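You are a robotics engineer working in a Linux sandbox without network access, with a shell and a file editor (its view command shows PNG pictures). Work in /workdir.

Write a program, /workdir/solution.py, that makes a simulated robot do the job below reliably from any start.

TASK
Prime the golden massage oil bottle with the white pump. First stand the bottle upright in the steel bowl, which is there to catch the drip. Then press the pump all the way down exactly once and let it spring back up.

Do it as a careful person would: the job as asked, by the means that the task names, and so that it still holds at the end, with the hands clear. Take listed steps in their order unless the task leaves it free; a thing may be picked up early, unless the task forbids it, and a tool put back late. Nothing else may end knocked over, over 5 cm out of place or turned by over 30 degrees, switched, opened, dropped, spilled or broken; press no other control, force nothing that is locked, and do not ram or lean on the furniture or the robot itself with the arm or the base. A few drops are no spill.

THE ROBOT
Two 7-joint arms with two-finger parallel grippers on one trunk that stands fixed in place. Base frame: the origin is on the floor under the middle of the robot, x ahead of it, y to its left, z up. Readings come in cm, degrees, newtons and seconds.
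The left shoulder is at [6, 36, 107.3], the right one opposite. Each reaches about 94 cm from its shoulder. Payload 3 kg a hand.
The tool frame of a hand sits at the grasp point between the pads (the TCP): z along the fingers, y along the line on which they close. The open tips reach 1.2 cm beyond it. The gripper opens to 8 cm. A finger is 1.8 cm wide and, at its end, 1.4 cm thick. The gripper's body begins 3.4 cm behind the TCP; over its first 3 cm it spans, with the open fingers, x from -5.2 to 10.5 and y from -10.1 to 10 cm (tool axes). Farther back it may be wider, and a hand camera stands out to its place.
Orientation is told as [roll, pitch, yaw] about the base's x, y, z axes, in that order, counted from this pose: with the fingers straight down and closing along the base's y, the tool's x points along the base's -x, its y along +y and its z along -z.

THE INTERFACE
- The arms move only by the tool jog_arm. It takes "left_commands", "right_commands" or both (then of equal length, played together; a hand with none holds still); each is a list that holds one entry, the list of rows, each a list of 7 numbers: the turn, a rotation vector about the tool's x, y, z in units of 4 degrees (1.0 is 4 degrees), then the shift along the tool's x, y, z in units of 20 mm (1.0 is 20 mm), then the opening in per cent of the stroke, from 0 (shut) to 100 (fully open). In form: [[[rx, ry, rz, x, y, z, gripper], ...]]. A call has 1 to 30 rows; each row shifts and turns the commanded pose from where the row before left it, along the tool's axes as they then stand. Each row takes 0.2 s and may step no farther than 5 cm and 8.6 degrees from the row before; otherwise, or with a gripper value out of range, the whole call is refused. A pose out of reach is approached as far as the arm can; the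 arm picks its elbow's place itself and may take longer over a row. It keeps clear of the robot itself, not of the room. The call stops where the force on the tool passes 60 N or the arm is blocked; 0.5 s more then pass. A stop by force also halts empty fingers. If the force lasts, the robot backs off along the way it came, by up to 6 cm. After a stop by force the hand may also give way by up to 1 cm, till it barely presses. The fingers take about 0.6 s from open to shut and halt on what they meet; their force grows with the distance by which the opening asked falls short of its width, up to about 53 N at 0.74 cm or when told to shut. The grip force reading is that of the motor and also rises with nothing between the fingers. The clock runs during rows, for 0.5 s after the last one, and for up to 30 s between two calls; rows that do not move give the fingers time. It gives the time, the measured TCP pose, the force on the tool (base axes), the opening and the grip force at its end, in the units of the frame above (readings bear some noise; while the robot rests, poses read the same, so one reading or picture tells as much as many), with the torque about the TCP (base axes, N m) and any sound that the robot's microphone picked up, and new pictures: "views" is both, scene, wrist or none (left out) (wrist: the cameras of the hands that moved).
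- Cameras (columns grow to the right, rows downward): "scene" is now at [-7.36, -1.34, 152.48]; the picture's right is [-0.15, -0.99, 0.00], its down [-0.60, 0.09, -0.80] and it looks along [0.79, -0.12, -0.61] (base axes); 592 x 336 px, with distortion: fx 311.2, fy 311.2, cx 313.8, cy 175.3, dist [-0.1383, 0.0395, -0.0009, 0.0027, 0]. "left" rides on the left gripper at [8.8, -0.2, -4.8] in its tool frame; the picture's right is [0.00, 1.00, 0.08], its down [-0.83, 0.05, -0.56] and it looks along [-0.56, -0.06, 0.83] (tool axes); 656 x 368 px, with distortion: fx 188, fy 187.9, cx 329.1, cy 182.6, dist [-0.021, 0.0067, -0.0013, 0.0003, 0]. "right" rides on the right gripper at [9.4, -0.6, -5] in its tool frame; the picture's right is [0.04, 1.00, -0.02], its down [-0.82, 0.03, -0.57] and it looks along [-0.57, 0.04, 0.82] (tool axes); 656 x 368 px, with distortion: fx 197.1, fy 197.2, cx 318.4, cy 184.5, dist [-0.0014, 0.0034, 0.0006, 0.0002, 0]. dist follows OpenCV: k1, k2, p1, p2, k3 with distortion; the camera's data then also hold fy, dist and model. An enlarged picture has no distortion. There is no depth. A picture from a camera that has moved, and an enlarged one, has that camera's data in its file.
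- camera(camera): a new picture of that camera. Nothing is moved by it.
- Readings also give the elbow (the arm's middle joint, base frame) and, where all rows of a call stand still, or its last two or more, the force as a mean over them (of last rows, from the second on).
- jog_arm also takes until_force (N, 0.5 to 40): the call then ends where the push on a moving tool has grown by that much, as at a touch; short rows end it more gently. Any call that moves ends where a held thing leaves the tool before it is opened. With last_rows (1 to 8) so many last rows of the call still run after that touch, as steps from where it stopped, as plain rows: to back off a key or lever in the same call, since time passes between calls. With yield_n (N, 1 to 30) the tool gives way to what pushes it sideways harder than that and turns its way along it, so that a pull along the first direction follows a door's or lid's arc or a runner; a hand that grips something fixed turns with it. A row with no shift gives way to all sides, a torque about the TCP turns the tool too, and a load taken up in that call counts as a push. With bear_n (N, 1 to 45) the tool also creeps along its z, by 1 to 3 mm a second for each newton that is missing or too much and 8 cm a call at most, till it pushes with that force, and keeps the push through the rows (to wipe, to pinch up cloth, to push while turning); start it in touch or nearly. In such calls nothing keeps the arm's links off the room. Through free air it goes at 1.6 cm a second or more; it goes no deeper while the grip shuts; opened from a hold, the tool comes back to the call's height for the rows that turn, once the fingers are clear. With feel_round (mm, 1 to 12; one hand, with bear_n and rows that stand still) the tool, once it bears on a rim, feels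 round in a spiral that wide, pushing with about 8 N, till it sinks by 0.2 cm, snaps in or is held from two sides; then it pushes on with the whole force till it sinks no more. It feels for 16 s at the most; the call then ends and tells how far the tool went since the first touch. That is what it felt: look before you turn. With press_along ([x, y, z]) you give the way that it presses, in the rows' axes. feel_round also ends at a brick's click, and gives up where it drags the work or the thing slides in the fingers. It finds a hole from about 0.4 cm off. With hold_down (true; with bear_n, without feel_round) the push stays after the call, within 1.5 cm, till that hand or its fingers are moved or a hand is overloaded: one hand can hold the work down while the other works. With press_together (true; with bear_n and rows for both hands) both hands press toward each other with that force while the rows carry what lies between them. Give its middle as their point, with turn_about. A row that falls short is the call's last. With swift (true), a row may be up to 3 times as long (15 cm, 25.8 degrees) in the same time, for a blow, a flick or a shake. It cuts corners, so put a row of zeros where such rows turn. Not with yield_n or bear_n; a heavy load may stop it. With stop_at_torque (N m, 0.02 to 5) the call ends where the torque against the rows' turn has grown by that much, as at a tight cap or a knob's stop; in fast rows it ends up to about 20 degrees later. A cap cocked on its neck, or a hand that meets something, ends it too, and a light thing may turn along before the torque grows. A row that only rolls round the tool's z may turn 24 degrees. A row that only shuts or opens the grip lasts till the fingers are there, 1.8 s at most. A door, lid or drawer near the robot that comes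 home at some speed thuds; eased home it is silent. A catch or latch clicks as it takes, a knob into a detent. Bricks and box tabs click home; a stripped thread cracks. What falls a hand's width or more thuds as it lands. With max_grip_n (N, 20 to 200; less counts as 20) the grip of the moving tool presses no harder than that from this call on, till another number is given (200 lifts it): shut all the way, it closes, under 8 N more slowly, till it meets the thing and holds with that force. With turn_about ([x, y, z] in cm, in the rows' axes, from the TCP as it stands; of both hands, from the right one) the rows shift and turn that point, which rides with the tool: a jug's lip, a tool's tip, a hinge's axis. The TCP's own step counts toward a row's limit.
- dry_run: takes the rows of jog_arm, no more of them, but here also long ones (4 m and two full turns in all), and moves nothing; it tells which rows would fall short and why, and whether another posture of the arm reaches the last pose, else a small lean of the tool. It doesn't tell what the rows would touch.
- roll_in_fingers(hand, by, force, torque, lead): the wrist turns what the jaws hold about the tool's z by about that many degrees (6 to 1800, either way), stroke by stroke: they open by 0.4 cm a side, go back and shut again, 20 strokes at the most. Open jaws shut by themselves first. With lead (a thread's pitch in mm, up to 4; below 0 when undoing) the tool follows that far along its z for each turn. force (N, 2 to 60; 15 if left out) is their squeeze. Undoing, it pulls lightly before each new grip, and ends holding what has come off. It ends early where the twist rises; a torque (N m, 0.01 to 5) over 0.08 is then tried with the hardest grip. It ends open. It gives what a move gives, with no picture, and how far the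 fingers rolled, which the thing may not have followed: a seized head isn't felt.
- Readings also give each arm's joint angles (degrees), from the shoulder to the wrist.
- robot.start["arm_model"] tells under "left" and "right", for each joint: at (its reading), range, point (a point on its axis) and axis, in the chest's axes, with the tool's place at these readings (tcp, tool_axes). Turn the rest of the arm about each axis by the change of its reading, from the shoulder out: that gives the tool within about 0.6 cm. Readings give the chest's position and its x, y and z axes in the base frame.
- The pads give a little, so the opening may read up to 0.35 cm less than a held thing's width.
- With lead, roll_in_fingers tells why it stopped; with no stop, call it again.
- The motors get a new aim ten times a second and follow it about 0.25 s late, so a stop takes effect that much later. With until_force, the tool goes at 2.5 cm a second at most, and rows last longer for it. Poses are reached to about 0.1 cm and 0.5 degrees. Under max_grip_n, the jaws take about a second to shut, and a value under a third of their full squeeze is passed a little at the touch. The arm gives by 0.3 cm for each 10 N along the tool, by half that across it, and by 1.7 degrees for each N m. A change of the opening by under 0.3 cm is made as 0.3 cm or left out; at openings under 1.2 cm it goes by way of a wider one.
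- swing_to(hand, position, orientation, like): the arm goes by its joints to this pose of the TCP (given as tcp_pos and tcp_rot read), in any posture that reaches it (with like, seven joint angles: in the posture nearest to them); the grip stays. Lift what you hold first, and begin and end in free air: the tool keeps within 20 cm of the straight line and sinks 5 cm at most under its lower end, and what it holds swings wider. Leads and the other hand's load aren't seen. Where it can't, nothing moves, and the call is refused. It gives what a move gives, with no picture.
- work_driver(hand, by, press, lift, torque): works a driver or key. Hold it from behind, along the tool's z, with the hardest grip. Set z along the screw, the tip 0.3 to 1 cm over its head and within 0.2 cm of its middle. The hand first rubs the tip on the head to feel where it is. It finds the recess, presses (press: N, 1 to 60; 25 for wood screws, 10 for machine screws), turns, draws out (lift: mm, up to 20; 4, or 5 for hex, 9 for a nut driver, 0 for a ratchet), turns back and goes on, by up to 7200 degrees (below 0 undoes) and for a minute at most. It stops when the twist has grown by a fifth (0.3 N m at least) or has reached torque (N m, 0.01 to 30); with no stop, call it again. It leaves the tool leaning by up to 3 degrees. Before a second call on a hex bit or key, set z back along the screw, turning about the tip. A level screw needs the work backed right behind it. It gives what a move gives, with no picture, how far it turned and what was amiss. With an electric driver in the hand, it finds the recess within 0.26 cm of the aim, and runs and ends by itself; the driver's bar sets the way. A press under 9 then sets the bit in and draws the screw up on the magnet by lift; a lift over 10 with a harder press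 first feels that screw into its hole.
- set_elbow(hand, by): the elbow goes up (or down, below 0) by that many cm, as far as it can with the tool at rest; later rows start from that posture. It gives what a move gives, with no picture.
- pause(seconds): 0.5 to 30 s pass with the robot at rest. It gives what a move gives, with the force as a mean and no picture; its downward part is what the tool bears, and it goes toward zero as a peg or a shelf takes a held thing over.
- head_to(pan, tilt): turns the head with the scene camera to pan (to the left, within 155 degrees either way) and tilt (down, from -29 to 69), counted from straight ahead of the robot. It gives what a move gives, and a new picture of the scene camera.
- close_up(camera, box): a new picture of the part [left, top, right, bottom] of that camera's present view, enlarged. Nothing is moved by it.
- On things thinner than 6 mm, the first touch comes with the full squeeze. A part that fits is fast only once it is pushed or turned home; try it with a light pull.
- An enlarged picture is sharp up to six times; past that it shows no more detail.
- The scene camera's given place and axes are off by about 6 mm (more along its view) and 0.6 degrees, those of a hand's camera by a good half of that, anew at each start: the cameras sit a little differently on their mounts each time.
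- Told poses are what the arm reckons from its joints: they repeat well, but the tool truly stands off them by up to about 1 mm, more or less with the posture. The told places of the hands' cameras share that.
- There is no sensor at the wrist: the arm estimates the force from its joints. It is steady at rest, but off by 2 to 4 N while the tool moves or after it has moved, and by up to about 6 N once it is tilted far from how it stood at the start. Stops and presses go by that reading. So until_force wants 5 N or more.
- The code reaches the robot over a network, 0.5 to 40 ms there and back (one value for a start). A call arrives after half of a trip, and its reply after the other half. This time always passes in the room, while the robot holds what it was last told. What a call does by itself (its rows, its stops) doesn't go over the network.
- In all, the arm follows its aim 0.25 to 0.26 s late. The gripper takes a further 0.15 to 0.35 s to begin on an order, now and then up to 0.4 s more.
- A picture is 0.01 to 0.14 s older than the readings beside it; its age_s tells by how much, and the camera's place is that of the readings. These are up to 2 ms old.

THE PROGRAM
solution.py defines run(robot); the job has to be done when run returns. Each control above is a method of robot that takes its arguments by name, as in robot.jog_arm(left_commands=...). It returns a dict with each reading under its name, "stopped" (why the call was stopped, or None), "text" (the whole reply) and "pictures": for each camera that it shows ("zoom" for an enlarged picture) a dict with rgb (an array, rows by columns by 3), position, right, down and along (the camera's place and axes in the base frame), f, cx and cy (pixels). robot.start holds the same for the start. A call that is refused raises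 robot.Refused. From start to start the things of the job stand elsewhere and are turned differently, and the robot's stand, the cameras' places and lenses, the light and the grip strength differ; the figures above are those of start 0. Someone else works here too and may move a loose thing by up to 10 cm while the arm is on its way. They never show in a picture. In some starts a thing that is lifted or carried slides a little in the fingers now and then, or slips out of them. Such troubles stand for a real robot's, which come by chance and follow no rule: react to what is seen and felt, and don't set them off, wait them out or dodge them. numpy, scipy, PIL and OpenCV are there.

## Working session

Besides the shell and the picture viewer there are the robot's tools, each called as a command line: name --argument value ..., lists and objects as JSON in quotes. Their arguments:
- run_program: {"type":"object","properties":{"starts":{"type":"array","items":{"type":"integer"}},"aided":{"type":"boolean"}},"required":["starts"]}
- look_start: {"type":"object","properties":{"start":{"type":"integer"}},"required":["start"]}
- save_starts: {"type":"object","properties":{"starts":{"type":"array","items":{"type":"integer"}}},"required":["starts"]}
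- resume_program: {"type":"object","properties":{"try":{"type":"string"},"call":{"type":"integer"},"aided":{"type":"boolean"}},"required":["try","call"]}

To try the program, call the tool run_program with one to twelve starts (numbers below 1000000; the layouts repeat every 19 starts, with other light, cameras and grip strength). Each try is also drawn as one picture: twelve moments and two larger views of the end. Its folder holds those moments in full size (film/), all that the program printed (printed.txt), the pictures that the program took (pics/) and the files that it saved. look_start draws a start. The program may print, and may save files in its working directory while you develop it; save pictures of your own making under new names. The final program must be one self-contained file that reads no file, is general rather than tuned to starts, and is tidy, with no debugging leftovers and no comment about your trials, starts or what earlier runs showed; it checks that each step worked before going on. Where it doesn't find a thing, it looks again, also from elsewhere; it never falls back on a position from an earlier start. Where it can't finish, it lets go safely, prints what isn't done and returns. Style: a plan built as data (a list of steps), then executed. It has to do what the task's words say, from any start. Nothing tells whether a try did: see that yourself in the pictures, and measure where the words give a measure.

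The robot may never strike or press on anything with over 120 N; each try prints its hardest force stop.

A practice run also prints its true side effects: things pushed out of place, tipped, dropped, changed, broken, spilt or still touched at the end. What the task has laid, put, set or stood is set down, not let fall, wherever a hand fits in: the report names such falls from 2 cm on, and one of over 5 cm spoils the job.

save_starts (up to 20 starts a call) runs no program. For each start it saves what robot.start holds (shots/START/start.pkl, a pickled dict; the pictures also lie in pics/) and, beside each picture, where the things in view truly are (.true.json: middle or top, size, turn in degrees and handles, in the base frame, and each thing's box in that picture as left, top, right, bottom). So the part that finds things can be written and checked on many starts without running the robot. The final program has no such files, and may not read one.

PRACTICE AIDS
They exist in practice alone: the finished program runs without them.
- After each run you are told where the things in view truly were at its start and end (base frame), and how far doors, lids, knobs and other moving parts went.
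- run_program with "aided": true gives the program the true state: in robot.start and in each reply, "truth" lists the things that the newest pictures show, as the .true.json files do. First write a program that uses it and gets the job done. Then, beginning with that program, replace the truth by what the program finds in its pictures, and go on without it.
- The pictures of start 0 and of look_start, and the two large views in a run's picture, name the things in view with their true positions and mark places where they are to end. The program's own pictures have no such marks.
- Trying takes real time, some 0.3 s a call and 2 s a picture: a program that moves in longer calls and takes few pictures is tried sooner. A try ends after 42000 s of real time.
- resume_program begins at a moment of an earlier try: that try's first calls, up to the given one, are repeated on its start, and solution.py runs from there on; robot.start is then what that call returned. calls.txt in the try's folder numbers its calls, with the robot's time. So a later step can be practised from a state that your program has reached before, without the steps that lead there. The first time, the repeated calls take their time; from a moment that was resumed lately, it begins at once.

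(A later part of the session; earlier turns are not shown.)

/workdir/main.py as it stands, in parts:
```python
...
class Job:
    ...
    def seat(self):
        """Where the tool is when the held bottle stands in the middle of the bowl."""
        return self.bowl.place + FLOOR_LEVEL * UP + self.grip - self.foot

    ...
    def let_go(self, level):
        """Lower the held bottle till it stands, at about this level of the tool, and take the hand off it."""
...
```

```bash
cd /workdir && ls && cat main.py
```

```text
aided.py
aided2.py
base.py
bot.py
devlog.py
dims.py
kin.py
lib.py
main.py
marg.py
mont.py
off.pkl
pad.py
pics
resume.py
runs
see.py
shots
showlog.py
solution.py
start0
summ.py
t1.py
t2.py
t3.py
t4.py
t5.py
t6.py
t7.py
vis.py
"""Stand the golden pump bottle in the steel bowl, then press its pump all the way down once.

The bottle is too wide for the jaws, so it is carried by the stem of its pump, with the pump's head
resting behind the pads. Things are found by laying their outlines on the edges in the pictures.
Units are cm, degrees and newtons.
"""
from dataclasses import dataclass, replace
from itertools import cycle, product
from typing import Callable

import cv2
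import numpy as np
from scipy.ndimage import gaussian_filter1d, map_coordinates
from scipy.optimize import least_squares
from scipy.spatial.transform import Rotation

UP = np.array([0.0, 0.0, 1.0])

# Heights above the foot of the bottle or the bowl.
HEAD_TOP = 17.9
NOZZLE_LEVEL = 17.3
GRIP_LEVEL = 15.38
SHOULDER_LEVEL = 10.6
RIM_LEVEL = 7.1
FLOOR_LEVEL = 0.5

GRIP_SHIFTS = [0.0, -0.3, 0.3, -0.55, 0.55]  # tried in turn while the jaws meet head or collar
STROKE = 1.3  # travel of the pump
FLOOR_PLAY = 1.4  # how far off the bowl's middle the bottle may stand
FAR, NEAR = 23.0, 12.0  # heights of a hand's camera over the pump for looking
OPEN, AJAR, LOOSE, SHUT = 100, 66, 26, 0  # per cent of the jaws' stroke
FINGERTIP = np.array([-0.9, 0.0, 1.2])  # lowest edge of the leaning fingers, tool axes
PRESS_LIMIT = 50.0
MIN_EDGE = 0.03

ARM_BASES = {"left": np.array([6.0, 36.0, 107.3]), "right": np.array([6.0, -36.0, 107.3])}
REST_POSES = {"left": ([50, 42, 125], -20, 45), "right": ([50, -42, 125], 20, 45)}  # place, azimuth, tilt
REST_POSTURE = [-135, 61, 135, 143, -38, 45, -180]
WORK_POSTURE = [-20, 40, 55, 90, -40, 40, -165]
FULL_STRETCH = 71.9  # from shoulder to wrist
GAZES = [(0, 35), (-18, 40), (18, 40), (0, 25)]  # pan, tilt
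WORK_AREA = ((42, -56), (106, 56))
COUNTER_LEVELS = np.arange(75, 106, 5)


class Setback(Exception):
    """A step did not work out."""


# ---------------------------------------------------------------- shapes

def rings(*profile):
    """Points on level circles round an upright axis, each given as (radius, height)."""
    angle = np.linspace(0, 2 * np.pi, 72, endpoint=False)
    return np.concatenate([np.stack([r * np.cos(angle), r * np.sin(angle), np.full(72, z)], 1)
                           for r, z in profile])


def grid(*ranges):
    """All combinations of the given (low, high, step) ranges."""
    axes = [np.arange(low, high + step / 2, step) for low, high, step in ranges]
    return np.stack(np.meshgrid(*axes, indexing="ij"), -1).reshape(-1, len(axes))


def level_distance(point, other):
    return np.hypot(*(point - other)[:2])


@dataclass(frozen=True)
class Shape:
    """A convex part of a thing, and the look that is stronger inside it (either way, if it is shiny)."""
    cloud: np.ndarray
    look: str
    shiny: bool = False


BODY = Shape(rings((3.8, 0), (3.9, 0.2), (3.9, SHOULDER_LEVEL), (3.8, 11), (3.25, 11.7), (1.8, 12.4)), "gold")
HANGING_BODY = Shape(BODY.cloud - GRIP_LEVEL * UP, "glow")
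HEAD = Shape(rings((1.586, 16.8), (1.586, 17.6)), "pale")
RIM = Shape(rings((8.3, RIM_LEVEL)), "dark")
FLOOR = Shape(rings((5.0, FLOOR_LEVEL)), "dark", shiny=True)

# The edges of one pad of the open jaws as its hand's camera sees them, tool axes.
PAD_EDGES = np.array([
    [(0.786, 4.837, 0.992), (0.786, 4.1, 0.992)],
    [(0.5, 4.0, 1.2), (-0.4, 4.0, 1.2)],
    [(-0.942, 4.0, 0.0), (-0.942, 4.0, -0.487)],
    [(-0.786, 4.1, -0.587), (-0.786, 4.737, -0.587)],
    [(-0.536, 4.754, -0.587), (0.586, 4.754, -0.587)],
    [(0.786, 4.937, -0.437), (0.786, 4.937, 0.742)],
])


# ---------------------------------------------------------------- seeing

def sample(image, pixels):
    """The image's values at these pixels; NaN outside it."""
    return map_coordinates(image, [pixels[..., 1], pixels[..., 0]], order=1, cval=np.nan)


class View:
    """One picture with its camera, and the looks of its pixels."""

    def __init__(self, picture, offset=0.0):
        self.position = np.asarray(picture["position"], float) + offset
        self.axes = np.array([picture["right"], picture["down"], picture["along"]], float)
        self.focal = np.array([picture["f"], picture.get("fy", picture["f"])], float)
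        self.middle = np.array([picture["cx"], picture["cy"]], float)
        self.dist = picture.get("dist")
        self.size = np.array(picture["rgb"].shape[1::-1])
        rgb = cv2.GaussianBlur(picture["rgb"].astype(np.float32), (0, 0), 0.8) + 12.0
        yellow = rgb[..., :2].min(2) - rgb[..., 2]
        gold = yellow / rgb[..., :2].max(2)
        light = np.log(rgb).mean(2)
        self.looks = {"gold": gold, "pale": -gold, "light": light, "dark": -light,
                      "glow": np.sqrt(np.maximum(yellow + 25, 1)) / 12}

    def project(self, points):
        local = (np.asarray(points, float) - self.position) @ self.axes.T
        depth = np.maximum(local[..., 2], 1e-3)
        x, y = np.clip(local[..., 0] / depth, -3, 3), np.clip(local[..., 1] / depth, -3, 3)
        if self.dist is not None:
            k1, k2, p1, p2, k3 = self.dist
            r2 = x * x + y * y
            gain = 1 + r2 * (k1 + r2 * (k2 + r2 * k3))
            x, y = (x * gain + 2 * p1 * x * y + p2 * (r2 + 2 * x * x),
                    y * gain + 2 * p2 * x * y + p1 * (r2 + 2 * y * y))
        return np.stack([x, y], -1) * self.focal + self.middle

    def pixels_per_cm(self, point):
        return self.focal[0] / max((point - self.position) @ self.axes[2], 1.0)

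    def apart(self, point, other):
        """The distance between two points across the line of sight."""
        return np.linalg.norm(self.project(point) - self.project(other)) / self.pixels_per_cm(point)

    def normals(self, points, tangents):
        along = self.project(points + 0.01 * tangents) - self.project(points)
        along /= np.linalg.norm(along, axis=-1, keepdims=True) + 1e-12
        return np.stack([-along[..., 1], along[..., 0]], -1)

    def outline(self, cloud, place, count):
        """Evenly spread points of the cloud's outline, and their outward directions in the picture."""
        pixels = self.project(cloud + place)
        hull = cv2.convexHull(pixels.astype(np.float32), clockwise=True, returnPoints=False).ravel()
        hull = np.append(hull, hull[0])
        run = np.append(0, np.cumsum(np.linalg.norm(np.diff(pixels[hull], axis=0), axis=1) + 1e-9))
        at = (np.arange(count) + 0.5) / count * run[-1]
        side = np.searchsorted(run, at) - 1
        tangents = cloud[hull[side + 1]] - cloud[hull[side]]
        points = cloud[hull[side]] + tangents * ((at - run[side]) / np.diff(run)[side])[:, None]
        return points, self.normals(points + place, tangents)

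    def edges(self, look, points, outward, reach, either_way=False):
        """The edge within reach (pixels) of each outline point, and whether it is a clear one."""
        pixels = self.project(points)
        steps = np.arange(-reach - 2, reach + 2.01, 0.5)
        profile = sample(self.looks[look], pixels[:, None] + steps[:, None] * outward[:, None])
        drop = np.nan_to_num(-2 * gaussian_filter1d(profile, 1.5, axis=1, order=1))
        if either_way:
            drop = np.abs(drop)
        best = np.argmax((drop * np.exp(-0.35 * (steps / reach) ** 2))[:, 3:-3], 1) + 3
        before, peak, after = (drop[np.arange(len(best)), best + i] for i in (-1, 0, 1))
        between = np.clip(0.5 * (before - after) / np.minimum(before - 2 * peak + after, -1e-9), -1, 1)
        return pixels + (steps[best] + 0.5 * between)[:, None] * outward, peak > MIN_EDGE

    def box(self, point, radius):
        """A box of the picture's shape, inside it, that holds what lies within radius of a point."""
        half = self.size * np.clip(radius * self.pixels_per_cm(point) / self.size[1], 0.05, 0.5)
        middle = np.clip(self.project(point), half, self.size - half)
        return [int(value) for value in (*(middle - half), *(middle + half))]


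def seek(view, shape, area, levels, keep=3):
    """The places in an area (two corners) where edges run along the shape's outline, best first."""
    low, high = np.asarray(area, float)
    middle = np.append((low + high) / 2, np.mean(levels)) + shape.cloud.mean(0)
    blur = max(0.1, 0.2 * view.pixels_per_cm(middle) - 0.5)
    rise = np.gradient(cv2.GaussianBlur(view.looks[shape.look], (0, 0), blur) * np.hypot(1, blur))
    down, right = rise / np.maximum(np.hypot(*rise), 2 * MIN_EDGE)
    shifts = grid((-2, 1.5, 0.5), (-2, 1.5, 0.5), (0, 0, 1))
    found = []
    for (x, y), level in product(grid((low[0], high[0], 4), (low[1], high[1], 4)), levels):
        cell = np.array([x, y, level])
        points, outward = view.outline(shape.cloud, cell, 48)
        pixels = view.project(points + cell + shifts[:, None])
        a, b = sample(right, pixels), sample(down, pixels)
        across, along = a * outward[:, 0] + b * outward[:, 1], a * outward[:, 1] - b * outward[:, 0]
        across = np.abs(across) if shape.shiny else -across
        score = np.nan_to_num(np.clip(across - 2 * np.abs(along), 0, 1)).mean(1)
        found.append((score.max(), cell + shifts[score.argmax()]))
    places = []
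    for _, place in sorted(found, key=lambda entry: -entry[0]):
        if len(places) < keep and all(view.apart(place, other) > 4 for other in places):
            places.append(place)
    return places


def around(place, span):
    return place[:2] - span, place[:2] + span


@dataclass
class Match:
    """A shape laid on pictures: its place, its size against the model, its lean, the share of its outline seen."""
    place: np.ndarray
    scale: float
    lean: np.ndarray
    share: float


def match(views, shape, guess, scale=1.0, free="xyz", reach=0.8):
    """Lay the shape's outline on the edges within reach (cm).

    free names what may change: x, y and z the place, s the scale, u and v the lean along x and y.
    """
    state = np.array([*guess, scale, 0.0, 0.0])
    index = ["xyzsuv".index(name) for name in free]

    def warp():
        return max(state[3], 0.1) * np.array([[1, 0, 0], [0, 1, 0], [state[4], state[5], 1]])

    def gaps(values):
        state[index] = values
        return np.concatenate([((view.project(points @ warp() + state[:3]) - edge) * outward).sum(1)
                               for view, points, edge, outward in targets])

    for width in (reach, reach / 2, reach / 4, reach / 6):
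        targets = []
        for view in views:
            points, outward = view.outline(shape.cloud @ warp(), state[:3], 120)
            near = np.clip(width * view.pixels_per_cm(state[:3] + points[0]), 2, 40)
            edge, clear = view.edges(shape.look, points + state[:3], outward, near, shape.shiny)
            targets.append((view, points[clear] @ np.linalg.inv(warp()), edge[clear], outward[clear]))
        if len(gaps(state[index])) < 15:
            return Match(np.array(guess), scale, np.zeros(2), 0.0)
        left = gaps(least_squares(gaps, state[index], loss="cauchy", f_scale=max(0.7, near / 4)).x)
    share = (np.abs(left) < max(1.2, near / 2)).sum() / (120 * len(views))
    return Match(state[:3], state[3], state[4:], share)


def best(matches):
    return max(matches, key=lambda found: found.share)


def match_body(views, guess, scale, free="xyz"):
    """The body stands out by its colour on the counter and by its brightness in the mirroring bowl."""
    return best(match(views, replace(BODY, look=look), guess, scale, free) for look in ("gold", "glow", "light"))


def match_pads(view, tcp, axes):
    """How far a hand's camera is off its told place (tool axes), judged by the pads, and the share of them seen."""
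    edges = np.concatenate([PAD_EDGES, PAD_EDGES[:, ::-1] * [1, -1, 1]])
    points = np.concatenate([np.linspace(first, last, 8) for first, last in edges])
    tangents = np.repeat(edges[:, 1] - edges[:, 0], 8, axis=0) @ axes.T

    def placed(offset):
        return (points - offset) @ axes.T + tcp

    offsets = grid(*[(-1.875, 1.875, 0.125)] * 3)
    pixels = view.project(placed(offsets[:, None]))
    gap = 0.12 * view.pixels_per_cm(tcp) * view.normals(placed(0), tangents)
    contrast = sample(view.looks["dark"], pixels - gap) - sample(view.looks["dark"], pixels + gap)
    score = np.clip(np.nan_to_num(contrast, nan=0.05), -0.2, 0.35).mean(1) - 0.01 * (offsets ** 2).sum(1)
    offset = offsets[score.argmax()]
    for reach in (6, 4, 3, 2):
        outward = view.normals(placed(offset), tangents)
        edge, clear = view.edges("dark", placed(offset), outward, reach)
        fit = least_squares(lambda trial: ((view.project(placed(trial)) - edge) * outward).sum(1) * clear,
                            offset, loss="soft_l1", f_scale=0.5)
        offset = fit.x
    in_view = np.isfinite(sample(view.looks["dark"], view.project(placed(offset))))
    return offset, np.sum(clear & (np.abs(fit.fun) < 1.5)) / max(in_view.sum(), len(points) / 3)


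def nozzle_bearing(view, foot, scale):
    """The direction of the nozzle: seen from above, it is the one pale stripe across the golden shoulder."""
    points = rings(*[(radius, NOZZLE_LEVEL) for radius in (1.85, 2.0, 2.15, 2.3)]) * scale + foot
    gold = sample(view.looks["gold"], view.project(points)).reshape(4, -1).mean(0)
    stripe = gaussian_filter1d(np.nan_to_num(np.median(gold) - gold), 2, mode="wrap")
    if stripe.max() < 0.05:
        raise Setback("the nozzle is not seen")
    return 360.0 * stripe.argmax() / len(stripe)


# ---------------------------------------------------------------- moving

def tool_axes(azimuth, tilt):
    """The tool's axes (columns) with the camera on top and the fingers leaning forward towards azimuth."""
    return Rotation.from_euler("yz", [-tilt, azimuth], degrees=True).as_matrix() @ np.diag([1.0, -1.0, -1.0])


class Arm:
    """One arm with its jaws and its camera. A move that is stopped or falls short raises Setback."""

    ZERO_POSE = np.diag([-1.0, 1.0, -1.0])

    def __init__(self, robot, side):
        self.robot, self.side = robot, side
        self.reading = robot.start
        self.opening = OPEN
        self.resting = False
        self.lens_error = np.zeros(3)  # of the camera's told place, tool axes
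        view = self.view()
        self.lens = self.axes.T @ (view.position - self.position)
        self.pad_box, self.pad_pictures, self.pads_seen = view.box(self.position, 4.4), [], 0.0

    @property
    def position(self):
        return np.array(self.reading[f"{self.side}_tcp_pos"])

    @property
    def axes(self):
        angles = self.reading[f"{self.side}_tcp_rot"]
        return Rotation.from_euler("xyz", angles, degrees=True).as_matrix() @ self.ZERO_POSE

    @property
    def width(self):
        return self.reading[f"{self.side}_width"]

    def bearing(self, point):
        x, y, _ = point - ARM_BASES[self.side]
< truncated lines 354-572 >
... DBG('refused',self.arm.side,stance.azimuth,stance.tilt)
                continue
            DBG('stance',self.arm.side,stance.azimuth,stance.tilt,nozzle,self.arm.reading[self.arm.side+'_joint angles'])
            if nozzle is None or self.arm.reaches(self.way(stance)):
                return
        raise Setback("no hand reaches the pump's stem past its nozzle")

    def centre_on_pump(self):
        """Bring the camera straight over the bottle and find its pump; return the close-up."""
        for _ in range(4):
            self.arm.move(*self.stance.looking_down(self.head + FAR * UP))
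            view = self.arm.view()
            body = best(match_body([view], place, self.scale)
                        for look in ("gold", "light")
                        for place in seek(view, replace(BODY, look=look), around(self.foot, 12), [self.foot[2]], 1))
            DBG('centre',body.place,body.share)
            if body.share < 0.4 or abs(body.place[2] - self.foot[2]) > 5:
                raise Setback("the bottle does not stand where it was")
            self.head = body.place + HEAD_TOP * self.scale * UP
            if level_distance(self.head, view.position) < 1.5:
                return self.measure_pump(view)
        raise Setback("the bottle does not keep still")

    def measure_pump(self, view):
        """Find the pump's head exactly, in a close-up of this view from above; return the close-up."""
        close = self.arm.close_view(view.box(self.foot + SHOULDER_LEVEL * UP, 5.5))
        head = match([close], HEAD, self.foot, self.scale)
        DBG('pump',head.place+HEAD_TOP*self.scale*UP,head.share)
        if head.share < 0.6 or np.linalg.norm(head.place - self.foot) > 2:
            raise Setback("the white pump is not seen on top of the bottle")
        self.head = head.place + HEAD_TOP * self.scale * UP
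        return close

    def stands_at(self, foot, tolerance):
        """Whether the working hand's camera sees the bottle standing there."""
        body = match_body([self.arm.view()], foot, self.scale, free="xy")
        DBG('unmoved',self.arm.position-foot,body.place-foot,body.share)
        return body.share > 0.25 and level_distance(body.place, foot) < tolerance

    def check_bottle_unmoved(self):
        if not self.stands_at(self.foot, 0.7):
            raise Setback("the bottle has been moved")

    def check_held(self):
        if not 0.6 < self.arm.width < 1.5:
            self.holding = False
            raise Setback("the pump's stem is not between the pads")

    def scene_view(self):
        return View(self.robot.camera(camera="scene")["pictures"]["scene"])

    def follow_bowl(self, view):
        """Find the bowl's rim anew, near where it was; return whether this view shows it."""
        guesses = [self.bowl.place, *seek(view, RIM, around(self.bowl.place, 12), [self.bowl.place[2]], 2)]
        rim = best(match([view], RIM, guess, self.bowl.scale, free="xys") for guess in guesses)
        DBG('rim',rim.place,rim.scale,rim.share)
        seen = rim.share > 0.3 and abs(rim.scale - self.bowl.scale) < 0.15
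        if seen:
            self.bowl = rim
        return seen

    def centre_on_bowl(self, pose):
        """Go to pose(), which follows the bowl, till the hand sees the bowl where it is expected; return the view."""
        for _ in range(4):
            expected = self.bowl.place
            self.arm.move(*pose(), step=1.5)
            view = self.arm.view()
            if self.follow_bowl(view):
                if level_distance(self.bowl.place, expected) < 2:
                    return view
            elif not (self.follow_bowl(self.scene_view()) or self.follow_bowl(self.idle_arm.view())):
                break
        raise Setback("the bowl is not seen under the hand")

    def let_go(self, level):
        """Lower the held bottle till it stands, at about this level of the tool, and take the hand off it."""
        arm = self.arm
        arm.rise(level + 1.1 - arm.position[2])
        hanging = np.mean([arm.rise(-0.15) for _ in range(2)])
        for _ in range(12):
            borne = arm.rise(-0.15) - hanging
            DBG('down',arm.position[2]-level,borne)
            if borne > 3.5:
                break
        self.head = np.append(arm.position[:2], level) + self.head - self.grip
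        # Pads that still touch the head or the collar would drag the bottle along as they part.
        for shift in (0.0, -0.2, 0.15):
            arm.set_jaws(LOOSE)
            for _ in range(2):
                arm.rise(np.clip(level + shift - arm.position[2], -0.4, 0.4))
            DBG('loose',arm.position[2]-level,arm.reading[arm.side+'_wrist_force'][2]-hanging)
            arm.set_jaws(OPEN)
            if self.stands_at(self.foot, 1.3):
                break
        self.holding = False
        arm.move(arm.position - 7 * arm.axes[:, 2], arm.axes, step=1.0)

    def push_to_stop(self):
        """Push the pump down in short steps till it yields no more, note how far it went, and let it up."""
        arm, axes = self.arm, self.stance.axes_at(self.head)
        self.pump_level = self.head[2]
        touch = self.head - axes @ FINGERTIP
        arm.move(touch + 2 * UP, axes, step=1.0)
        self.check_bottle_unmoved()
        arm.set_jaws(SHUT)
        arm.move(touch + 1.15 * UP, axes, step=0.5, until_force=6)
        idle = np.mean([arm.rise(-0.25) for _ in range(2)])
        depths, bottom = [-np.inf, -np.inf], False
        while not bottom and depths[-1] < STROKE + 0.7 and len(depths) < 30:
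            push = arm.rise(-0.3) - idle
            depths.append(touch[2] - arm.position[2])
            DBG('press',depths[-1],push)
            firm = push > 10 and depths[-1] - depths[-3] < 0.07
            bottom = firm or push > PRESS_LIMIT or bool(arm.reading["stopped"])
        if bottom:
            self.travel = depths[-1]
        arm.rise(0.3 * len(depths) + 3)
        arm.set_jaws(OPEN)

    def make_safe(self):
        """Put a held bottle back where it stood, and bring the hand up into free air."""
        if self.stance is None or self.arm.resting:
            return
        arm = self.arm
        if self.holding and arm.width > 0.6:
            if level_distance(arm.position, self.grip) > 1:
                arm.rise((self.grip + self.clearance - arm.position)[2])
                arm.move(*self.stance.carrying(self.grip + self.clearance), step=1.5)
            arm.move(self.grip + 1.5 * UP, self.stance.axes, step=1.0)
            self.let_go(self.grip[2])
        self.holding = False
        if arm.opening == SHUT:
            arm.set_jaws(AJAR)
        arm.rise(max(0.0, self.head[2] + 10 - arm.position[2]))
        arm.set_jaws(OPEN)

    # The steps of the plan.

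    def survey(self):
        self.arms.reverse()  # should one arm be in the other's way, the next try moves it first
        for arm in self.arms:
            if arm.width < 7.8:
                arm.set_jaws(OPEN)
            arm.rest()
        pan, tilt = next(self.gazes)
        view = View(self.robot.head_to(pan=pan, tilt=tilt)["pictures"]["scene"])

        def find(name, shape, levels, free):
            for place in seek(view, shape, WORK_AREA, levels):
                reply = self.robot.close_up(camera="scene", box=view.box(place + 6 * UP, 13))
                found = match([View(reply["pictures"]["zoom"])], shape, place, free=free)
                DBG(name,found.place,found.scale,found.share)
                if found.share > 0.42 and abs(found.scale - 1) < 0.15:
                    return found
            raise Setback(f"the {name} is not seen standing on the counter")

        self.head = find("bottle", BODY, COUNTER_LEVELS, "xyz").place + HEAD_TOP * self.scale * UP
        self.bowl = find("bowl", RIM, [self.foot[2]], "xys")

    def find_nozzle(self):
        self.take_stance(None)
        self.arm.calibrate()
        close = self.centre_on_pump()
        self.nozzle = nozzle_bearing(close, self.foot, self.scale)

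    def choose_hand(self):
        self.take_stance(self.nozzle)
        arm = self.arm
        arm.calibrate()
        for shift in ([0, 0, -9], [0, 7, -6], [0, -7, -6], [-6, 0, 0]):
            pose = self.stance.looking_down(self.head + FAR * UP + shift)
            if arm.pads_seen < 0.7 and arm.reaches([pose]):
                arm.move(*pose)
                arm.calibrate()
        if not arm.calibrated:
            raise Setback("its camera does not see its pads well")

    def measure_bowl(self):
        self.level_bowl()
        view = self.centre_on_bowl(lambda: self.stance.looking_down(self.bowl.place + (HEAD_TOP + 19) * UP))
        floor = match([view], FLOOR, self.bowl.place, self.bowl.scale, free="xys")
        DBG('floor',floor.place,floor.scale,floor.share)
        if not self.in_bowl and (floor.share < 0.3 or level_distance(floor.place, self.bowl.place) > 1):
            raise Setback("no level, empty bowl is seen from above")

    def measure_bottle(self):
        arm, axes = self.arm, self.stance.axes
        planned = self.head
        arm.swing(*self.stance.looking_down(self.head + FAR * UP), WORK_POSTURE)
        self.centre_on_pump()
        if level_distance(self.head, planned) > 1.5:
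            raise Setback("the bottle has been moved")
        far_tool, far_head = arm.position[2], self.head[2]
        arm.move(*arm.looking_from(self.head + NEAR * UP, axes))
        view = arm.view()
        self.measure_pump(view)
        # Both looks give the same height only if the pump is as large as assumed.
        descent = far_tool - arm.position[2]
        growth = descent / (descent + self.head[2] - far_head)
        DBG('size',growth)
        if abs(growth - 1) > 0.03:
            self.scale *= growth
            self.head = view.position + growth * (self.head - view.position)
        self.level_bowl()

    def grip_stem(self):
        arm, axes = self.arm, self.stance.axes
        arm.set_jaws(AJAR)
        for back in (6.5, 5, 4, 3, 2, 1, 0):
            arm.move(self.grip - back * axes[:, 2], axes, step=0.5, until_force=6)
            self.check_bottle_unmoved()
        arm.move(self.grip, axes)
        arm.set_jaws(SHUT)
        DBG('shut',arm.position,arm.position-self.grip,arm.width)
        if 1.5 <= arm.width < 3.6:
            self.grip_shift = next(self.grip_shifts)
        self.check_held()
        self.holding = True

    def lift(self):
        self.arm.move(self.grip + UP, self.stance.axes, step=0.25)
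        self.arm.move(*self.stance.carrying(self.grip + self.clearance), step=1.2)
        self.check_held()

    def stand_in_bowl(self):
        arm = self.arm
        view = self.centre_on_bowl(lambda: (self.seat + self.clearance, self.stance.axes_at(self.seat)))
        self.check_held()
        axes = arm.axes
        hanging = match([view], HANGING_BODY, arm.position, self.scale, free="zuv")
        DBG('hang',hanging.place-arm.position,np.degrees(hanging.lean),hanging.share,arm.width)
        if hanging.share > 0.35 and 0.035 < np.linalg.norm(hanging.lean) < 0.2:
            axes = Rotation.from_rotvec(np.cross([*hanging.lean, 1], UP)).as_matrix() @ axes
        arm.move(self.seat + self.clearance, axes)
        arm.move(self.seat + 2.5 * UP, axes, step=0.5, until_force=7)
        self.check_held()
        if self.follow_bowl(arm.view()) and level_distance(self.seat, arm.position) > 1.5:
            raise Setback("the bowl has been moved")
        arm.move(self.seat + 1.5 * UP, axes, step=0.5)
        self.let_go(self.seat[2])
        self.head = self.head + self.seat - self.grip

    def check_standing(self):
        self.centre_on_pump()
        self.arm.move(*self.stance.looking_down(self.head + NEAR * UP))
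        view = self.arm.view()
        if not self.follow_bowl(view):
            raise Setback("the bowl is not seen round it")
        body = match_body([self.measure_pump(view)], self.foot, self.scale, free="xy")
        DBG('standing',self.foot-self.bowl.place,body.place-self.foot,body.share)
        if level_distance(self.foot, self.bowl.place) > FLOOR_PLAY or level_distance(body.place, self.foot) > 0.45:
            raise Setback("the bottle does not stand upright on the floor of the bowl")

    def press_pump(self):
        if self.travel is None:
            self.push_to_stop()
        if self.travel is None or self.travel < STROKE / 2:
            raise Setback("the pump was not felt to go down to its stop")

    def check_sprung_back(self):
        self.arm.move(*self.stance.looking_down(self.head + NEAR * UP))
        self.measure_pump(self.arm.view())
        if self.head[2] < self.pump_level - 0.3:
            raise Setback("the pump is still down")

    def withdraw(self):
        self.make_safe()
        self.arm.rest()


@dataclass(frozen=True)
class Step:
    """One step of the plan, and the step to go back to after a setback."""
    what: str
    do: Callable
    back_to: Callable
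    tries: int = 4


PLAN = [
    Step("find the bottle and the bowl", Job.survey, back_to=Job.survey),
    Step("see which way the nozzle points", Job.find_nozzle, back_to=Job.survey),
    Step("make a hand ready for the grip", Job.choose_hand, back_to=Job.survey),
    Step("measure the bowl from above", Job.measure_bowl, back_to=Job.survey),
    Step("measure the bottle from above", Job.measure_bottle, back_to=Job.find_nozzle),
    Step("grip the stem of the pump", Job.grip_stem, back_to=Job.find_nozzle, tries=6),
    Step("lift the bottle", Job.lift, back_to=Job.find_nozzle),
    Step("stand the bottle in the bowl", Job.stand_in_bowl, back_to=Job.survey),
    Step("check that the bottle stands upright in the bowl", Job.check_standing, back_to=Job.find_nozzle),
    Step("press the pump all the way down once", Job.press_pump, back_to=Job.check_standing, tries=3),
    Step("check that the bottle still stands there", Job.check_standing, back_to=Job.find_nozzle),
    Step("check that the pump has sprung back", Job.check_sprung_back, back_to=Job.check_sprung_back),
    Step("take the hand away", Job.withdraw, back_to=Job.withdraw),
]


def attempt(job, what, action):
    """Run an action; say so and return False if it does not work out."""
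    try:
        action(job)
    except (Setback, job.robot.Refused) as trouble:
        print(f"Could not {what}: {trouble}.")
        return False
    return True


def run(robot):
    job = Job(robot)
    actions = [step.do for step in PLAN]
    failures = [0] * len(PLAN)
    index = 0
    while index < len(PLAN):
        step = PLAN[index]
        if attempt(job, step.what, step.do):
            index += 1
            continue
        failures[index] += 1
        safe = attempt(job, "free the hand", Job.make_safe)
        if not safe or failures[index] >= step.tries:
            print("Not done: " + "; ".join(left.what for left in PLAN[index:]) + ".")
            return
        index = actions.index(step.back_to)
    print("Done: the bottle stands in the bowl, and its pump was pressed once and is up again.")
```

```bash
cd /workdir && cat devlog.py resume.py marg.py && ls runs
```

```text
import pickle as _p
_OUT=[];_LOG=[];_T={}
def _f(a):
    if isinstance(a,(np.ndarray,list,tuple)): return '['+' '.join(_f(x) for x in a)+']'
    if isinstance(a,(float,np.floating)): return f'{a:.2f}' if not .9<a<1.1 else f'{a:.3f}'
    return str(a)
def DBG(*a): _OUT.append(' '.join(_f(x) for x in a))
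_print=print
def print(*a): _OUT.append('>> '+' '.join(map(str,a))); _print(*a)
class _R:
    def __init__(s,r): s.r=r; s.start=r.start; s.Refused=r.Refused; s.n=0; s.last=None; s.rd=None
    def __getattr__(s,name):
        def call(**k):
            r=getattr(s.r,name)(**k); s.n+=1
            for t in r.get('truth',[]): _T[t['name']]=t
            if 'left_tcp_pos' in r: s.rd={a:b for a,b in r.items() if a not in('pictures','text','truth')}
            if r.get('stopped'): DBG('  stopped',s.n,name,r['stopped'][:110])
            for l in r['text'].split('\n'):
                if 'heard' in l or 'out of reach' in l or name=='dry_run' and 'every row' not in r['text']: DBG('  text',s.n,name,l[:160])
            for c,p in (r.get('pictures') or {}).items():
                _LOG.append(dict(tag=str(s.n),cam=k.get('camera',c),zoom=c=='zoom',pic=p,T=dict(_T),r=s.rd))
            if _T and r.get('pictures'):
                try:
                    b=_T['massage oil bottle'];now=(b['centre'],b['tilt'],b['yaw']-90,_T['massage oil pump']['handles'][0],abs(_T['massage oil pump']['now']),_T['rinsing bowl']['centre'])
                    if now!=s.last: _OUT.append(f'  truth@{s.n} {now}'); s.last=now
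                except KeyError: pass
            return r
        return call
_run=run; _attempt=attempt
def attempt(job,what,action):
    DBG('##',job.robot.n,what); return _attempt(job,what,action)
def run(robot):
    try: _run(_R(robot))
    finally:
        open('out.txt','w').write('\n'.join(_OUT)+'\n'); _p.dump(_LOG,open('log.pkl','wb'))

OFF={75: [-0.6816341602781159, 0.031536024011989246, 0.27656010223021654], 71: [-0.31546904644053353, 0.3088551250324349, 0.5811509971525752], 73: [-0.407643117481227, 0.044242551594765936, 0.20282142995752087]}
def _run(robot):
    job=Job(robot); robot.camera(camera='scene'); arm=min(job.arms,key=lambda a:a.width); arm.opening=SHUT
    w=_T['rinsing bowl']; place=np.array([*w['centre'][:2],w['foot_top_z'][0]]); arm.lens_error=np.array(OFF[round(place[0])])
    job.bowl=Match(place,1.,np.zeros(2),1.); job.head=place+[0,18,17.9]; job.holding=True; job.idle=True
    job.stance=Stance(arm,arm.bearing(place),round(np.degrees(np.arccos(-arm.axes[2,2])))); job.idle_arm.resting=True
    for f in (Job.stand_in_bowl,Job.check_standing): attempt(job,f.__name__,f)
import sys,re
for f in sys.argv[1:]:
    L=open(f+'/out.txt').read().split('\n'); N=lambda l:[float(x) for x in re.findall(r'-?\d+\.?\d*',l)]
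    g=lambda t:[N(l) for l in L if l.startswith(t+' ')]
    mn=lambda t:f"{t[:4]} {min([x[-1] for x in g(t)] or [9]):.2f}"
    st=[l.split() for l in L if l.startswith('stance')]
    s=f"{f.split('start')[-1]:>5} {len(st)}{st[-1][1][0]}{st[-1][3]} "+' '.join(mn(t) for t in('bottle','bowl','pads','centre','pump','rim','unmoved','standing'))
    try: s+=f" sz {g('size')[-1][0]:.3f} w{[x[-1] for x in g('shut')]} hang{g('hang')[-1][3:]} dn{g('down')[-1]} ls{g('loose')[-1]} pr{g('press')[-1]}"
    except IndexError: pass
    print(s.replace(' 0.',' .').replace(', ',' '))
    for l in L:
        if l.startswith(('  stopped','  text','refused')): print('      ',l[:170])
002_start0
003_start0
005_start0
006_start1
006_start13
006_start2
006_start3
006_start4
006_start5
006_start6
006_start7
006_start8
006_start9
007_start6
008_start10
008_start11
008_start12
008_start14
008_start15
008_start16
008_start17
008_start18
008_start20
008_start23
008_start3
008_start6
009_start12
010_start12
010_start20
011_start12
012_start12
013_start11
013_start12
013_start15
013_start17
013_start3
013_start6
014_start100
014_start101
014_start102
014_start103
014_start104
014_start105
014_start106
014_start107
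014_start108
014_start109
```

```bash
cd /workdir && sed -n 295,580p main.py
```

```text
    ZERO_POSE = np.diag([-1.0, 1.0, -1.0])

    def __init__(self, robot, side):
        self.robot, self.side = robot, side
        self.reading = robot.start
        self.opening = OPEN
        self.resting = False
        self.lens_error = np.zeros(3)  # of the camera's told place, tool axes
        view = self.view()
        self.lens = self.axes.T @ (view.position - self.position)
        self.pad_box, self.pad_pictures, self.pads_seen = view.box(self.position, 4.4), [], 0.0

    @property
    def position(self):
        return np.array(self.reading[f"{self.side}_tcp_pos"])

    @property
    def axes(self):
        angles = self.reading[f"{self.side}_tcp_rot"]
        return Rotation.from_euler("xyz", angles, degrees=True).as_matrix() @ self.ZERO_POSE

    @property
    def width(self):
        return self.reading[f"{self.side}_width"]

    def bearing(self, point):
        x, y, _ = point - ARM_BASES[self.side]
        return np.degrees(np.arctan2(y, x))

    def stretch(self, position, axes):
        """The distance from the shoulder to the wrist in that pose."""
        wrist = position - 20.7 * axes[:, 2] - ARM_BASES[self.side]
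        along = wrist @ axes[:, 2]
        return np.hypot(along, np.linalg.norm(wrist - along * axes[:, 2]) - 8.8)

    def looking_from(self, point, axes):
        """The pose that puts the camera at this point."""
        return point - axes @ (self.lens + self.lens_error), axes

    def rows(self, path, step, turn):
        position, axes, rows = self.position, self.axes, []
        for next_position, next_axes in path:
            shift = next_position - position
            twist = Rotation.from_matrix(axes.T @ next_axes).as_rotvec(degrees=True)
            count = int(np.ceil(max(1, np.linalg.norm(shift) / step, np.linalg.norm(twist) / turn)))
            for done in range(count):
                now = axes @ Rotation.from_rotvec(twist * done / count, degrees=True).as_matrix()
                rows.append([*(twist / count / 4), *(now.T @ shift / count / 2)])
            position, axes = next_position, next_axes
        return rows

    def commands(self, rows):
        return {f"{self.side}_commands": [[[*map(float, row), self.opening] for row in rows]]}

    def jog(self, rows, **options):
        self.resting = False
        self.reading = self.robot.jog_arm(**self.commands(rows), **options)

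    def reaches(self, path):
        reply = self.robot.dry_run(**self.commands(self.rows(path, step=30, turn=45)))
        return "every row is in reach" in reply["text"]

    def move(self, position, axes, step=2.5, **options):
        rows = self.rows([(position, axes)], step, turn=5)
        for first in range(0, len(rows), 30):
            self.jog(rows[first:first + 30], **options)
            if self.reading["stopped"]:
                break
        self.check_arrival(position)

    def swing(self, position, axes, posture):
        angles = Rotation.from_matrix(axes @ self.ZERO_POSE).as_euler("xyz", degrees=True)
        self.reading = self.robot.swing_to(hand=self.side, position=[float(value) for value in position],
                                           orientation=angles.tolist(), like=posture)
        self.resting = False
        self.check_arrival(position)

    def check_arrival(self, position):
        if self.reading["stopped"]:
            raise Setback(f"the {self.side} arm was stopped on its way")
        if np.linalg.norm(self.position - position) > 0.7:
            raise Setback(f"the {self.side} arm fell short")

    def rise(self, height):
        """Go straight up or down by that much, then return the upward force on the tool at rest."""
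        count = int(np.ceil(abs(height))) or 1
        self.jog([[0, 0, 0, *(self.axes.T @ UP * height / count / 2)]] * count + [[0] * 6] * 4)
        return self.reading[f"{self.side}_wrist_force"][2]

    def set_jaws(self, opening):
        self.opening = opening
        self.jog([[0] * 6] * 3)

    def rest(self):
        if not self.resting:
            place, azimuth, tilt = REST_POSES[self.side]
            self.swing(place, tool_axes(azimuth, tilt), REST_POSTURE)
            self.resting = True

    def view(self):
        return View(self.robot.camera(camera=self.side)["pictures"][self.side], self.axes @ self.lens_error)

    def close_up(self, box):
        return self.robot.close_up(camera=self.side, box=box)["pictures"]["zoom"]

    def close_view(self, box):
        return View(self.close_up(box), self.axes @ self.lens_error)

    @property
    def calibrated(self):
        return self.pads_seen > 0.55

    def calibrate(self):
        """Find the camera's true place on the hand from where it sees the open pads.

        They keep their place in the picture, so a mean of pictures washes out what lies behind them.
        """
        if self.pads_seen < 0.85:
            picture = self.close_up(self.pad_box)
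            self.pad_pictures.append(picture["rgb"])
            view = View({**picture, "rgb": np.mean(self.pad_pictures, axis=0)})
            error, self.pads_seen = match_pads(view, self.position, self.axes)
            self.lens_error = error if self.calibrated else np.zeros(3)
            DBG('pads',self.side,error,self.pads_seen)


@dataclass(frozen=True)
class Stance:
    """Which arm works, and which way its fingers point at the bottle."""
    arm: Arm
    azimuth: float
    tilt: float

    @property
    def axes(self):
        return tool_axes(self.azimuth, self.tilt)

    def axes_at(self, point):
        """The same tilt, turned so that the arm reaches straight towards a point."""
        return tool_axes(self.arm.bearing(point), self.tilt)

    def looking_down(self, point):
        """The pose that puts the camera at this point with the least stretch."""
        return self.arm.looking_from(point, self.axes_at(point))

    def carrying(self, point):
        """The pose that holds the tool at this point, drawn in a little where the arm would be straight."""
        axes = self.axes_at(point)
        ahead = np.cross(UP, axes[:, 1])
        excess = self.arm.stretch(point, axes) - (FULL_STRETCH - 1)
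        return point - np.clip(1.15 * excess, 0, 3) * ahead, axes

    def awkwardness(self, nozzle):
        """How near the nozzle comes to the hand. It may point away, or back between steep fingers."""
        off = abs((nozzle - self.azimuth + 180) % 360 - 180)
        if off <= min(20 + self.tilt, 60):
            return (off / 25) ** 2
        if off >= 165 and self.tilt <= 22:
            return ((180 - off) / 10) ** 2
        return np.inf


# ---------------------------------------------------------------- the job

class Job:
    """What is known of the bottle and the bowl, and the steps. A step that fails its check raises Setback."""

    def __init__(self, robot):
        self.robot = robot
        self.arms = [Arm(robot, side) for side in ARM_BASES]
        self.gazes = cycle(GAZES)
        self.stance = None
        self.head = None  # middle of the top of the pump
        self.nozzle = None  # its bearing
        self.scale = 1.0  # of the bottle
        self.bowl = None  # a Match
        self.grip_shifts = cycle(GRIP_SHIFTS)
        self.grip_shift = next(self.grip_shifts)
        self.holding = False
        self.pump_level = None  # of the pump's top before the press
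        self.travel = None  # of the pump in its one press

    @property
    def arm(self):
        return self.stance.arm

    @property
    def idle_arm(self):
        return next(arm for arm in self.arms if arm is not self.arm)

    @property
    def foot(self):
        return self.head - HEAD_TOP * self.scale * UP

    @property
    def grip(self):
        """Where the tool holds the standing bottle."""
        return self.foot + (GRIP_LEVEL * self.scale + self.grip_shift) * UP

    @property
    def seat(self):
        """Where the tool is when the held bottle stands in the middle of the bowl."""
        return self.bowl.place + FLOOR_LEVEL * UP + self.grip - self.foot

    @property
    def clearance(self):
        return (RIM_LEVEL * self.bowl.scale + 2.2) * UP

    @property
    def in_bowl(self):
        return level_distance(self.head, self.bowl.place) < 8

    def level_bowl(self):
        """The bottle gives the height of the counter, and with it that of the bowl."""
        self.bowl.place[2] = self.foot[2] - FLOOR_LEVEL * self.in_bowl

    def way(self, stance):
        """The poses from the look at the bottle to the bottle standing in the bowl."""
        return [stance.looking_down(self.head + FAR * UP),
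                stance.arm.looking_from(self.head + NEAR * UP, stance.axes),
                (self.grip, stance.axes),
                stance.carrying(self.grip + self.clearance),
                (self.seat + self.clearance, stance.axes_at(self.seat)),
                (self.seat, stance.axes_at(self.seat))]

    def stances(self, nozzle):
        """The ways to work on the bottle, handiest first; while the nozzle is unknown, to look at it."""
        rated = []
        for arm, turn, tilt in product(self.arms, range(-60, 61, 5), range(22, 47, 6)):
            stance = Stance(arm, arm.bearing(self.head) + turn, tilt)
            stretch = max(arm.stretch(*pose) for pose in self.way(stance))
            cost = max(0, stretch - 68) ** 2 + (turn / 15) ** 2 + ((tilt - 28) / 10) ** 2 + arm.resting
            cost += 100 * (stretch > FULL_STRETCH)
            cost += stretch / 50 if nozzle is None else stance.awkwardness(nozzle)
            rated.append((cost, stance))
        return [stance for cost, stance in sorted(rated, key=lambda entry: entry[0]) if np.isfinite(cost)]

    def take_stance(self, nozzle):
        """Bring a hand's camera over the bottle, in a stance from which the whole way is in reach."""
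        for stance in self.stances(nozzle)[:15]:
            self.stance = stance
            self.idle_arm.rest()
            try:
                self.arm.swing(*stance.looking_down(self.head + FAR * UP), WORK_POSTURE)
            except self.robot.Refused:
                DBG('refused',self.arm.side,stance.azimuth,stance.tilt)
                continue
            DBG('stance',self.arm.side,stance.azimuth,stance.tilt,nozzle,self.arm.reading[self.arm.side+'_joint angles'])
            if nozzle is None or self.arm.reaches(self.way(stance)):
                return
        raise Setback("no hand reaches the pump's stem past its nozzle")

    def centre_on_pump(self):
        """Bring the camera straight over the bottle and find its pump; return the close-up."""
        for _ in range(4):
            self.arm.move(*self.stance.looking_down(self.head + FAR * UP))
            view = self.arm.view()
            body = best(match_body([view], place, self.scale)
                        for look in ("gold", "light")
                        for place in seek(view, replace(BODY, look=look), around(self.foot, 12), [self.foot[2]], 1))
            DBG('centre',body.place,body.share)
            if body.share < 0.4 or abs(body.place[2] - self.foot[2]) > 5:
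                raise Setback("the bottle does not stand where it was")
            self.head = body.place + HEAD_TOP * self.scale * UP
            if level_distance(self.head, view.position) < 1.5:
                return self.measure_pump(view)
        raise Setback("the bottle does not keep still")

    def measure_pump(self, view):
        """Find the pump's head exactly, in a close-up of this view from above; return the close-up."""
        close = self.arm.close_view(view.box(self.foot + SHOULDER_LEVEL * UP, 5.5))
        head = match([close], HEAD, self.foot, self.scale)
        DBG('pump',head.place+HEAD_TOP*self.scale*UP,head.share)
        if head.share < 0.6 or np.linalg.norm(head.place - self.foot) > 2:
            raise Setback("the white pump is not seen on top of the bottle")
        self.head = head.place + HEAD_TOP * self.scale * UP
        return close

    def stands_at(self, foot, tolerance):
        """Whether the working hand's camera sees the bottle standing there."""
        body = match_body([self.arm.view()], foot, self.scale, free="xy")
        DBG('unmoved',self.arm.position-foot,body.place-foot,body.share)
        return body.share > 0.25 and level_distance(body.place, foot) < tolerance

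    def check_bottle_unmoved(self):
```

```bash
cd /workdir && python - <<'E'
s=open('main.py').read()
s=s.replace("""        self.let_go(self.seat[2])
        self.head = self.head + self.seat - self.grip
""","""        self.let_go(self.seat[2])
""")
open('main.py','w').write(s)
E
cat main.py devlog.py resume.py > solution.py
```

```text
(no output)
```

resume_program --try "008_start12" --call 25 --aided true

```text
start 12: the program ran to its end; ended at 63 s after 29 calls; force stops 0; side effects: none; picture: runs/015_start12/film.png
truly, at the start (base frame, cm): massage oil bottle middle [70.6, 5.1, 98.8], turned 98.0 degrees; rinsing bowl middle [75.4, -9.4, 95.5], turned -89.0 degrees; massage oil pump middle [71.2, 5.2, 108.9], slid to -0.0 (shut 0.0, open 1.3); massage stone middle [69.4, -31.1, 93.3], turned 89.0 degrees; massage stone middle [68.9, -39.2, 93.5], turned 90.0 degrees
truly, at the end (base frame, cm): massage oil bottle middle [75.3, -9.4, 99.3], turned 92.0 degrees; rinsing bowl middle [75.4, -9.4, 95.5], turned -89.0 degrees; massage oil pump middle [76.0, -9.4, 109.4], slid to -0.0 (shut 0.0, open 1.3); paraffin bath power switch middle [88.6, -10.5, 96.2], turned to -7.0 degrees (shut -7.0, open 7.0); massage stone middle [69.4, -31.1, 93.3], turned 89.0 degrees; paraffin bath lid middle [101.7, -6.3, 105.6], turned to -0.0 degrees (shut 0.0, open 92.0); massage stone middle [68.9, -39.2, 93.5], turned 90.0 degrees; paraffin bath middle [100.3, -6.2, 98.5], turned -94.0 degrees; stone tray middle [68.3, -42.9, 92.7], turned 84.0 degrees; measuring jug middle [77.8, 23.6, 99.2], turned -21.0 degrees; stone heater dial middle [80.3, -44.5, 96.0], turned to 0.0 degrees (shut 0.0, open 140.0); massage stone middle [68.0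, -46.7, 93.4], turned 99.0 degrees; oil bowl middle [92.8, 17.2, 93.8], turned 120.0 degrees
truly, parts that move: massage oil pump slides from 0 (shut) to 13 (open) mm: -0 at the start, -0 to -0 on the way, -0 at the end; stone heater dial turns from 0 (shut) to 140 (open) degrees: 0 at the start, 0 to 0 on the way, 0 at the end; paraffin bath power switch turns from -7 (shut) to 7 (open) degrees: -7 at the start, -7 to -7 on the way, -7 at the end; paraffin bath lid turns from 0 (shut) to 92 (open) degrees: -0 at the start, -0 to -0 on the way, -0 at the end
```

```bash
cd /workdir && cat runs/015_start12/out.txt
```

```text
  truth@1 ([76.0, -9.2, 108.2], 4, 2.0, [75.2, -9.4, 119.2], 0.0, [75.4, -9.4, 95.5])
  truth@2 ([75.9, -9.2, 108.2], 4, 2.0, [75.2, -9.4, 119.2], 0.0, [75.4, -9.4, 95.5])
  truth@3 ([75.9, -9.2, 108.2], 4, 2.0, [75.2, -9.5, 119.2], 0.0, [75.4, -9.4, 95.5])
## 3 stand_in_bowl
  truth@5 ([75.8, -9.1, 108.4], 4, 2.0, [75.2, -9.5, 119.4], 0.0, [75.4, -9.4, 95.5])
rim [75.37 -9.50 92.00] 0.997 0.68
hang [0.00 0.00 -0.13] [-3.64 -1.94] 0.62 1.030
  truth@8 ([75.3, -9.5, 101.7], 0, 2.0, [75.3, -9.5, 112.7], 0.0, [75.4, -9.4, 95.5])
rim [75.24 -9.43 92.00] 0.999 0.78
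down 0.66 1.000
down 0.49 -0.50
down 0.31 0.50
down 0.25 0.50
down 0.20 4.30
loose 0.01 5.60
  truth@22 ([75.3, -9.4, 99.3], 0, 2.0, [75.3, -9.4, 110.4], 0.0, [75.4, -9.4, 95.5])
unmoved [0.02 -0.01 15.38] [0.01 -0.09 0.00] 0.44
## 23 check_standing
centre [75.31 -9.52 93.28] 0.975
pump [75.23 -9.50 110.40] 0.925
rim [75.25 -9.43 92.00] 0.996 0.925
pump [75.27 -9.51 110.33] 0.925
standing [0.02 -0.08 0.43] [-0.08 -0.01 0.00] 0.49
```

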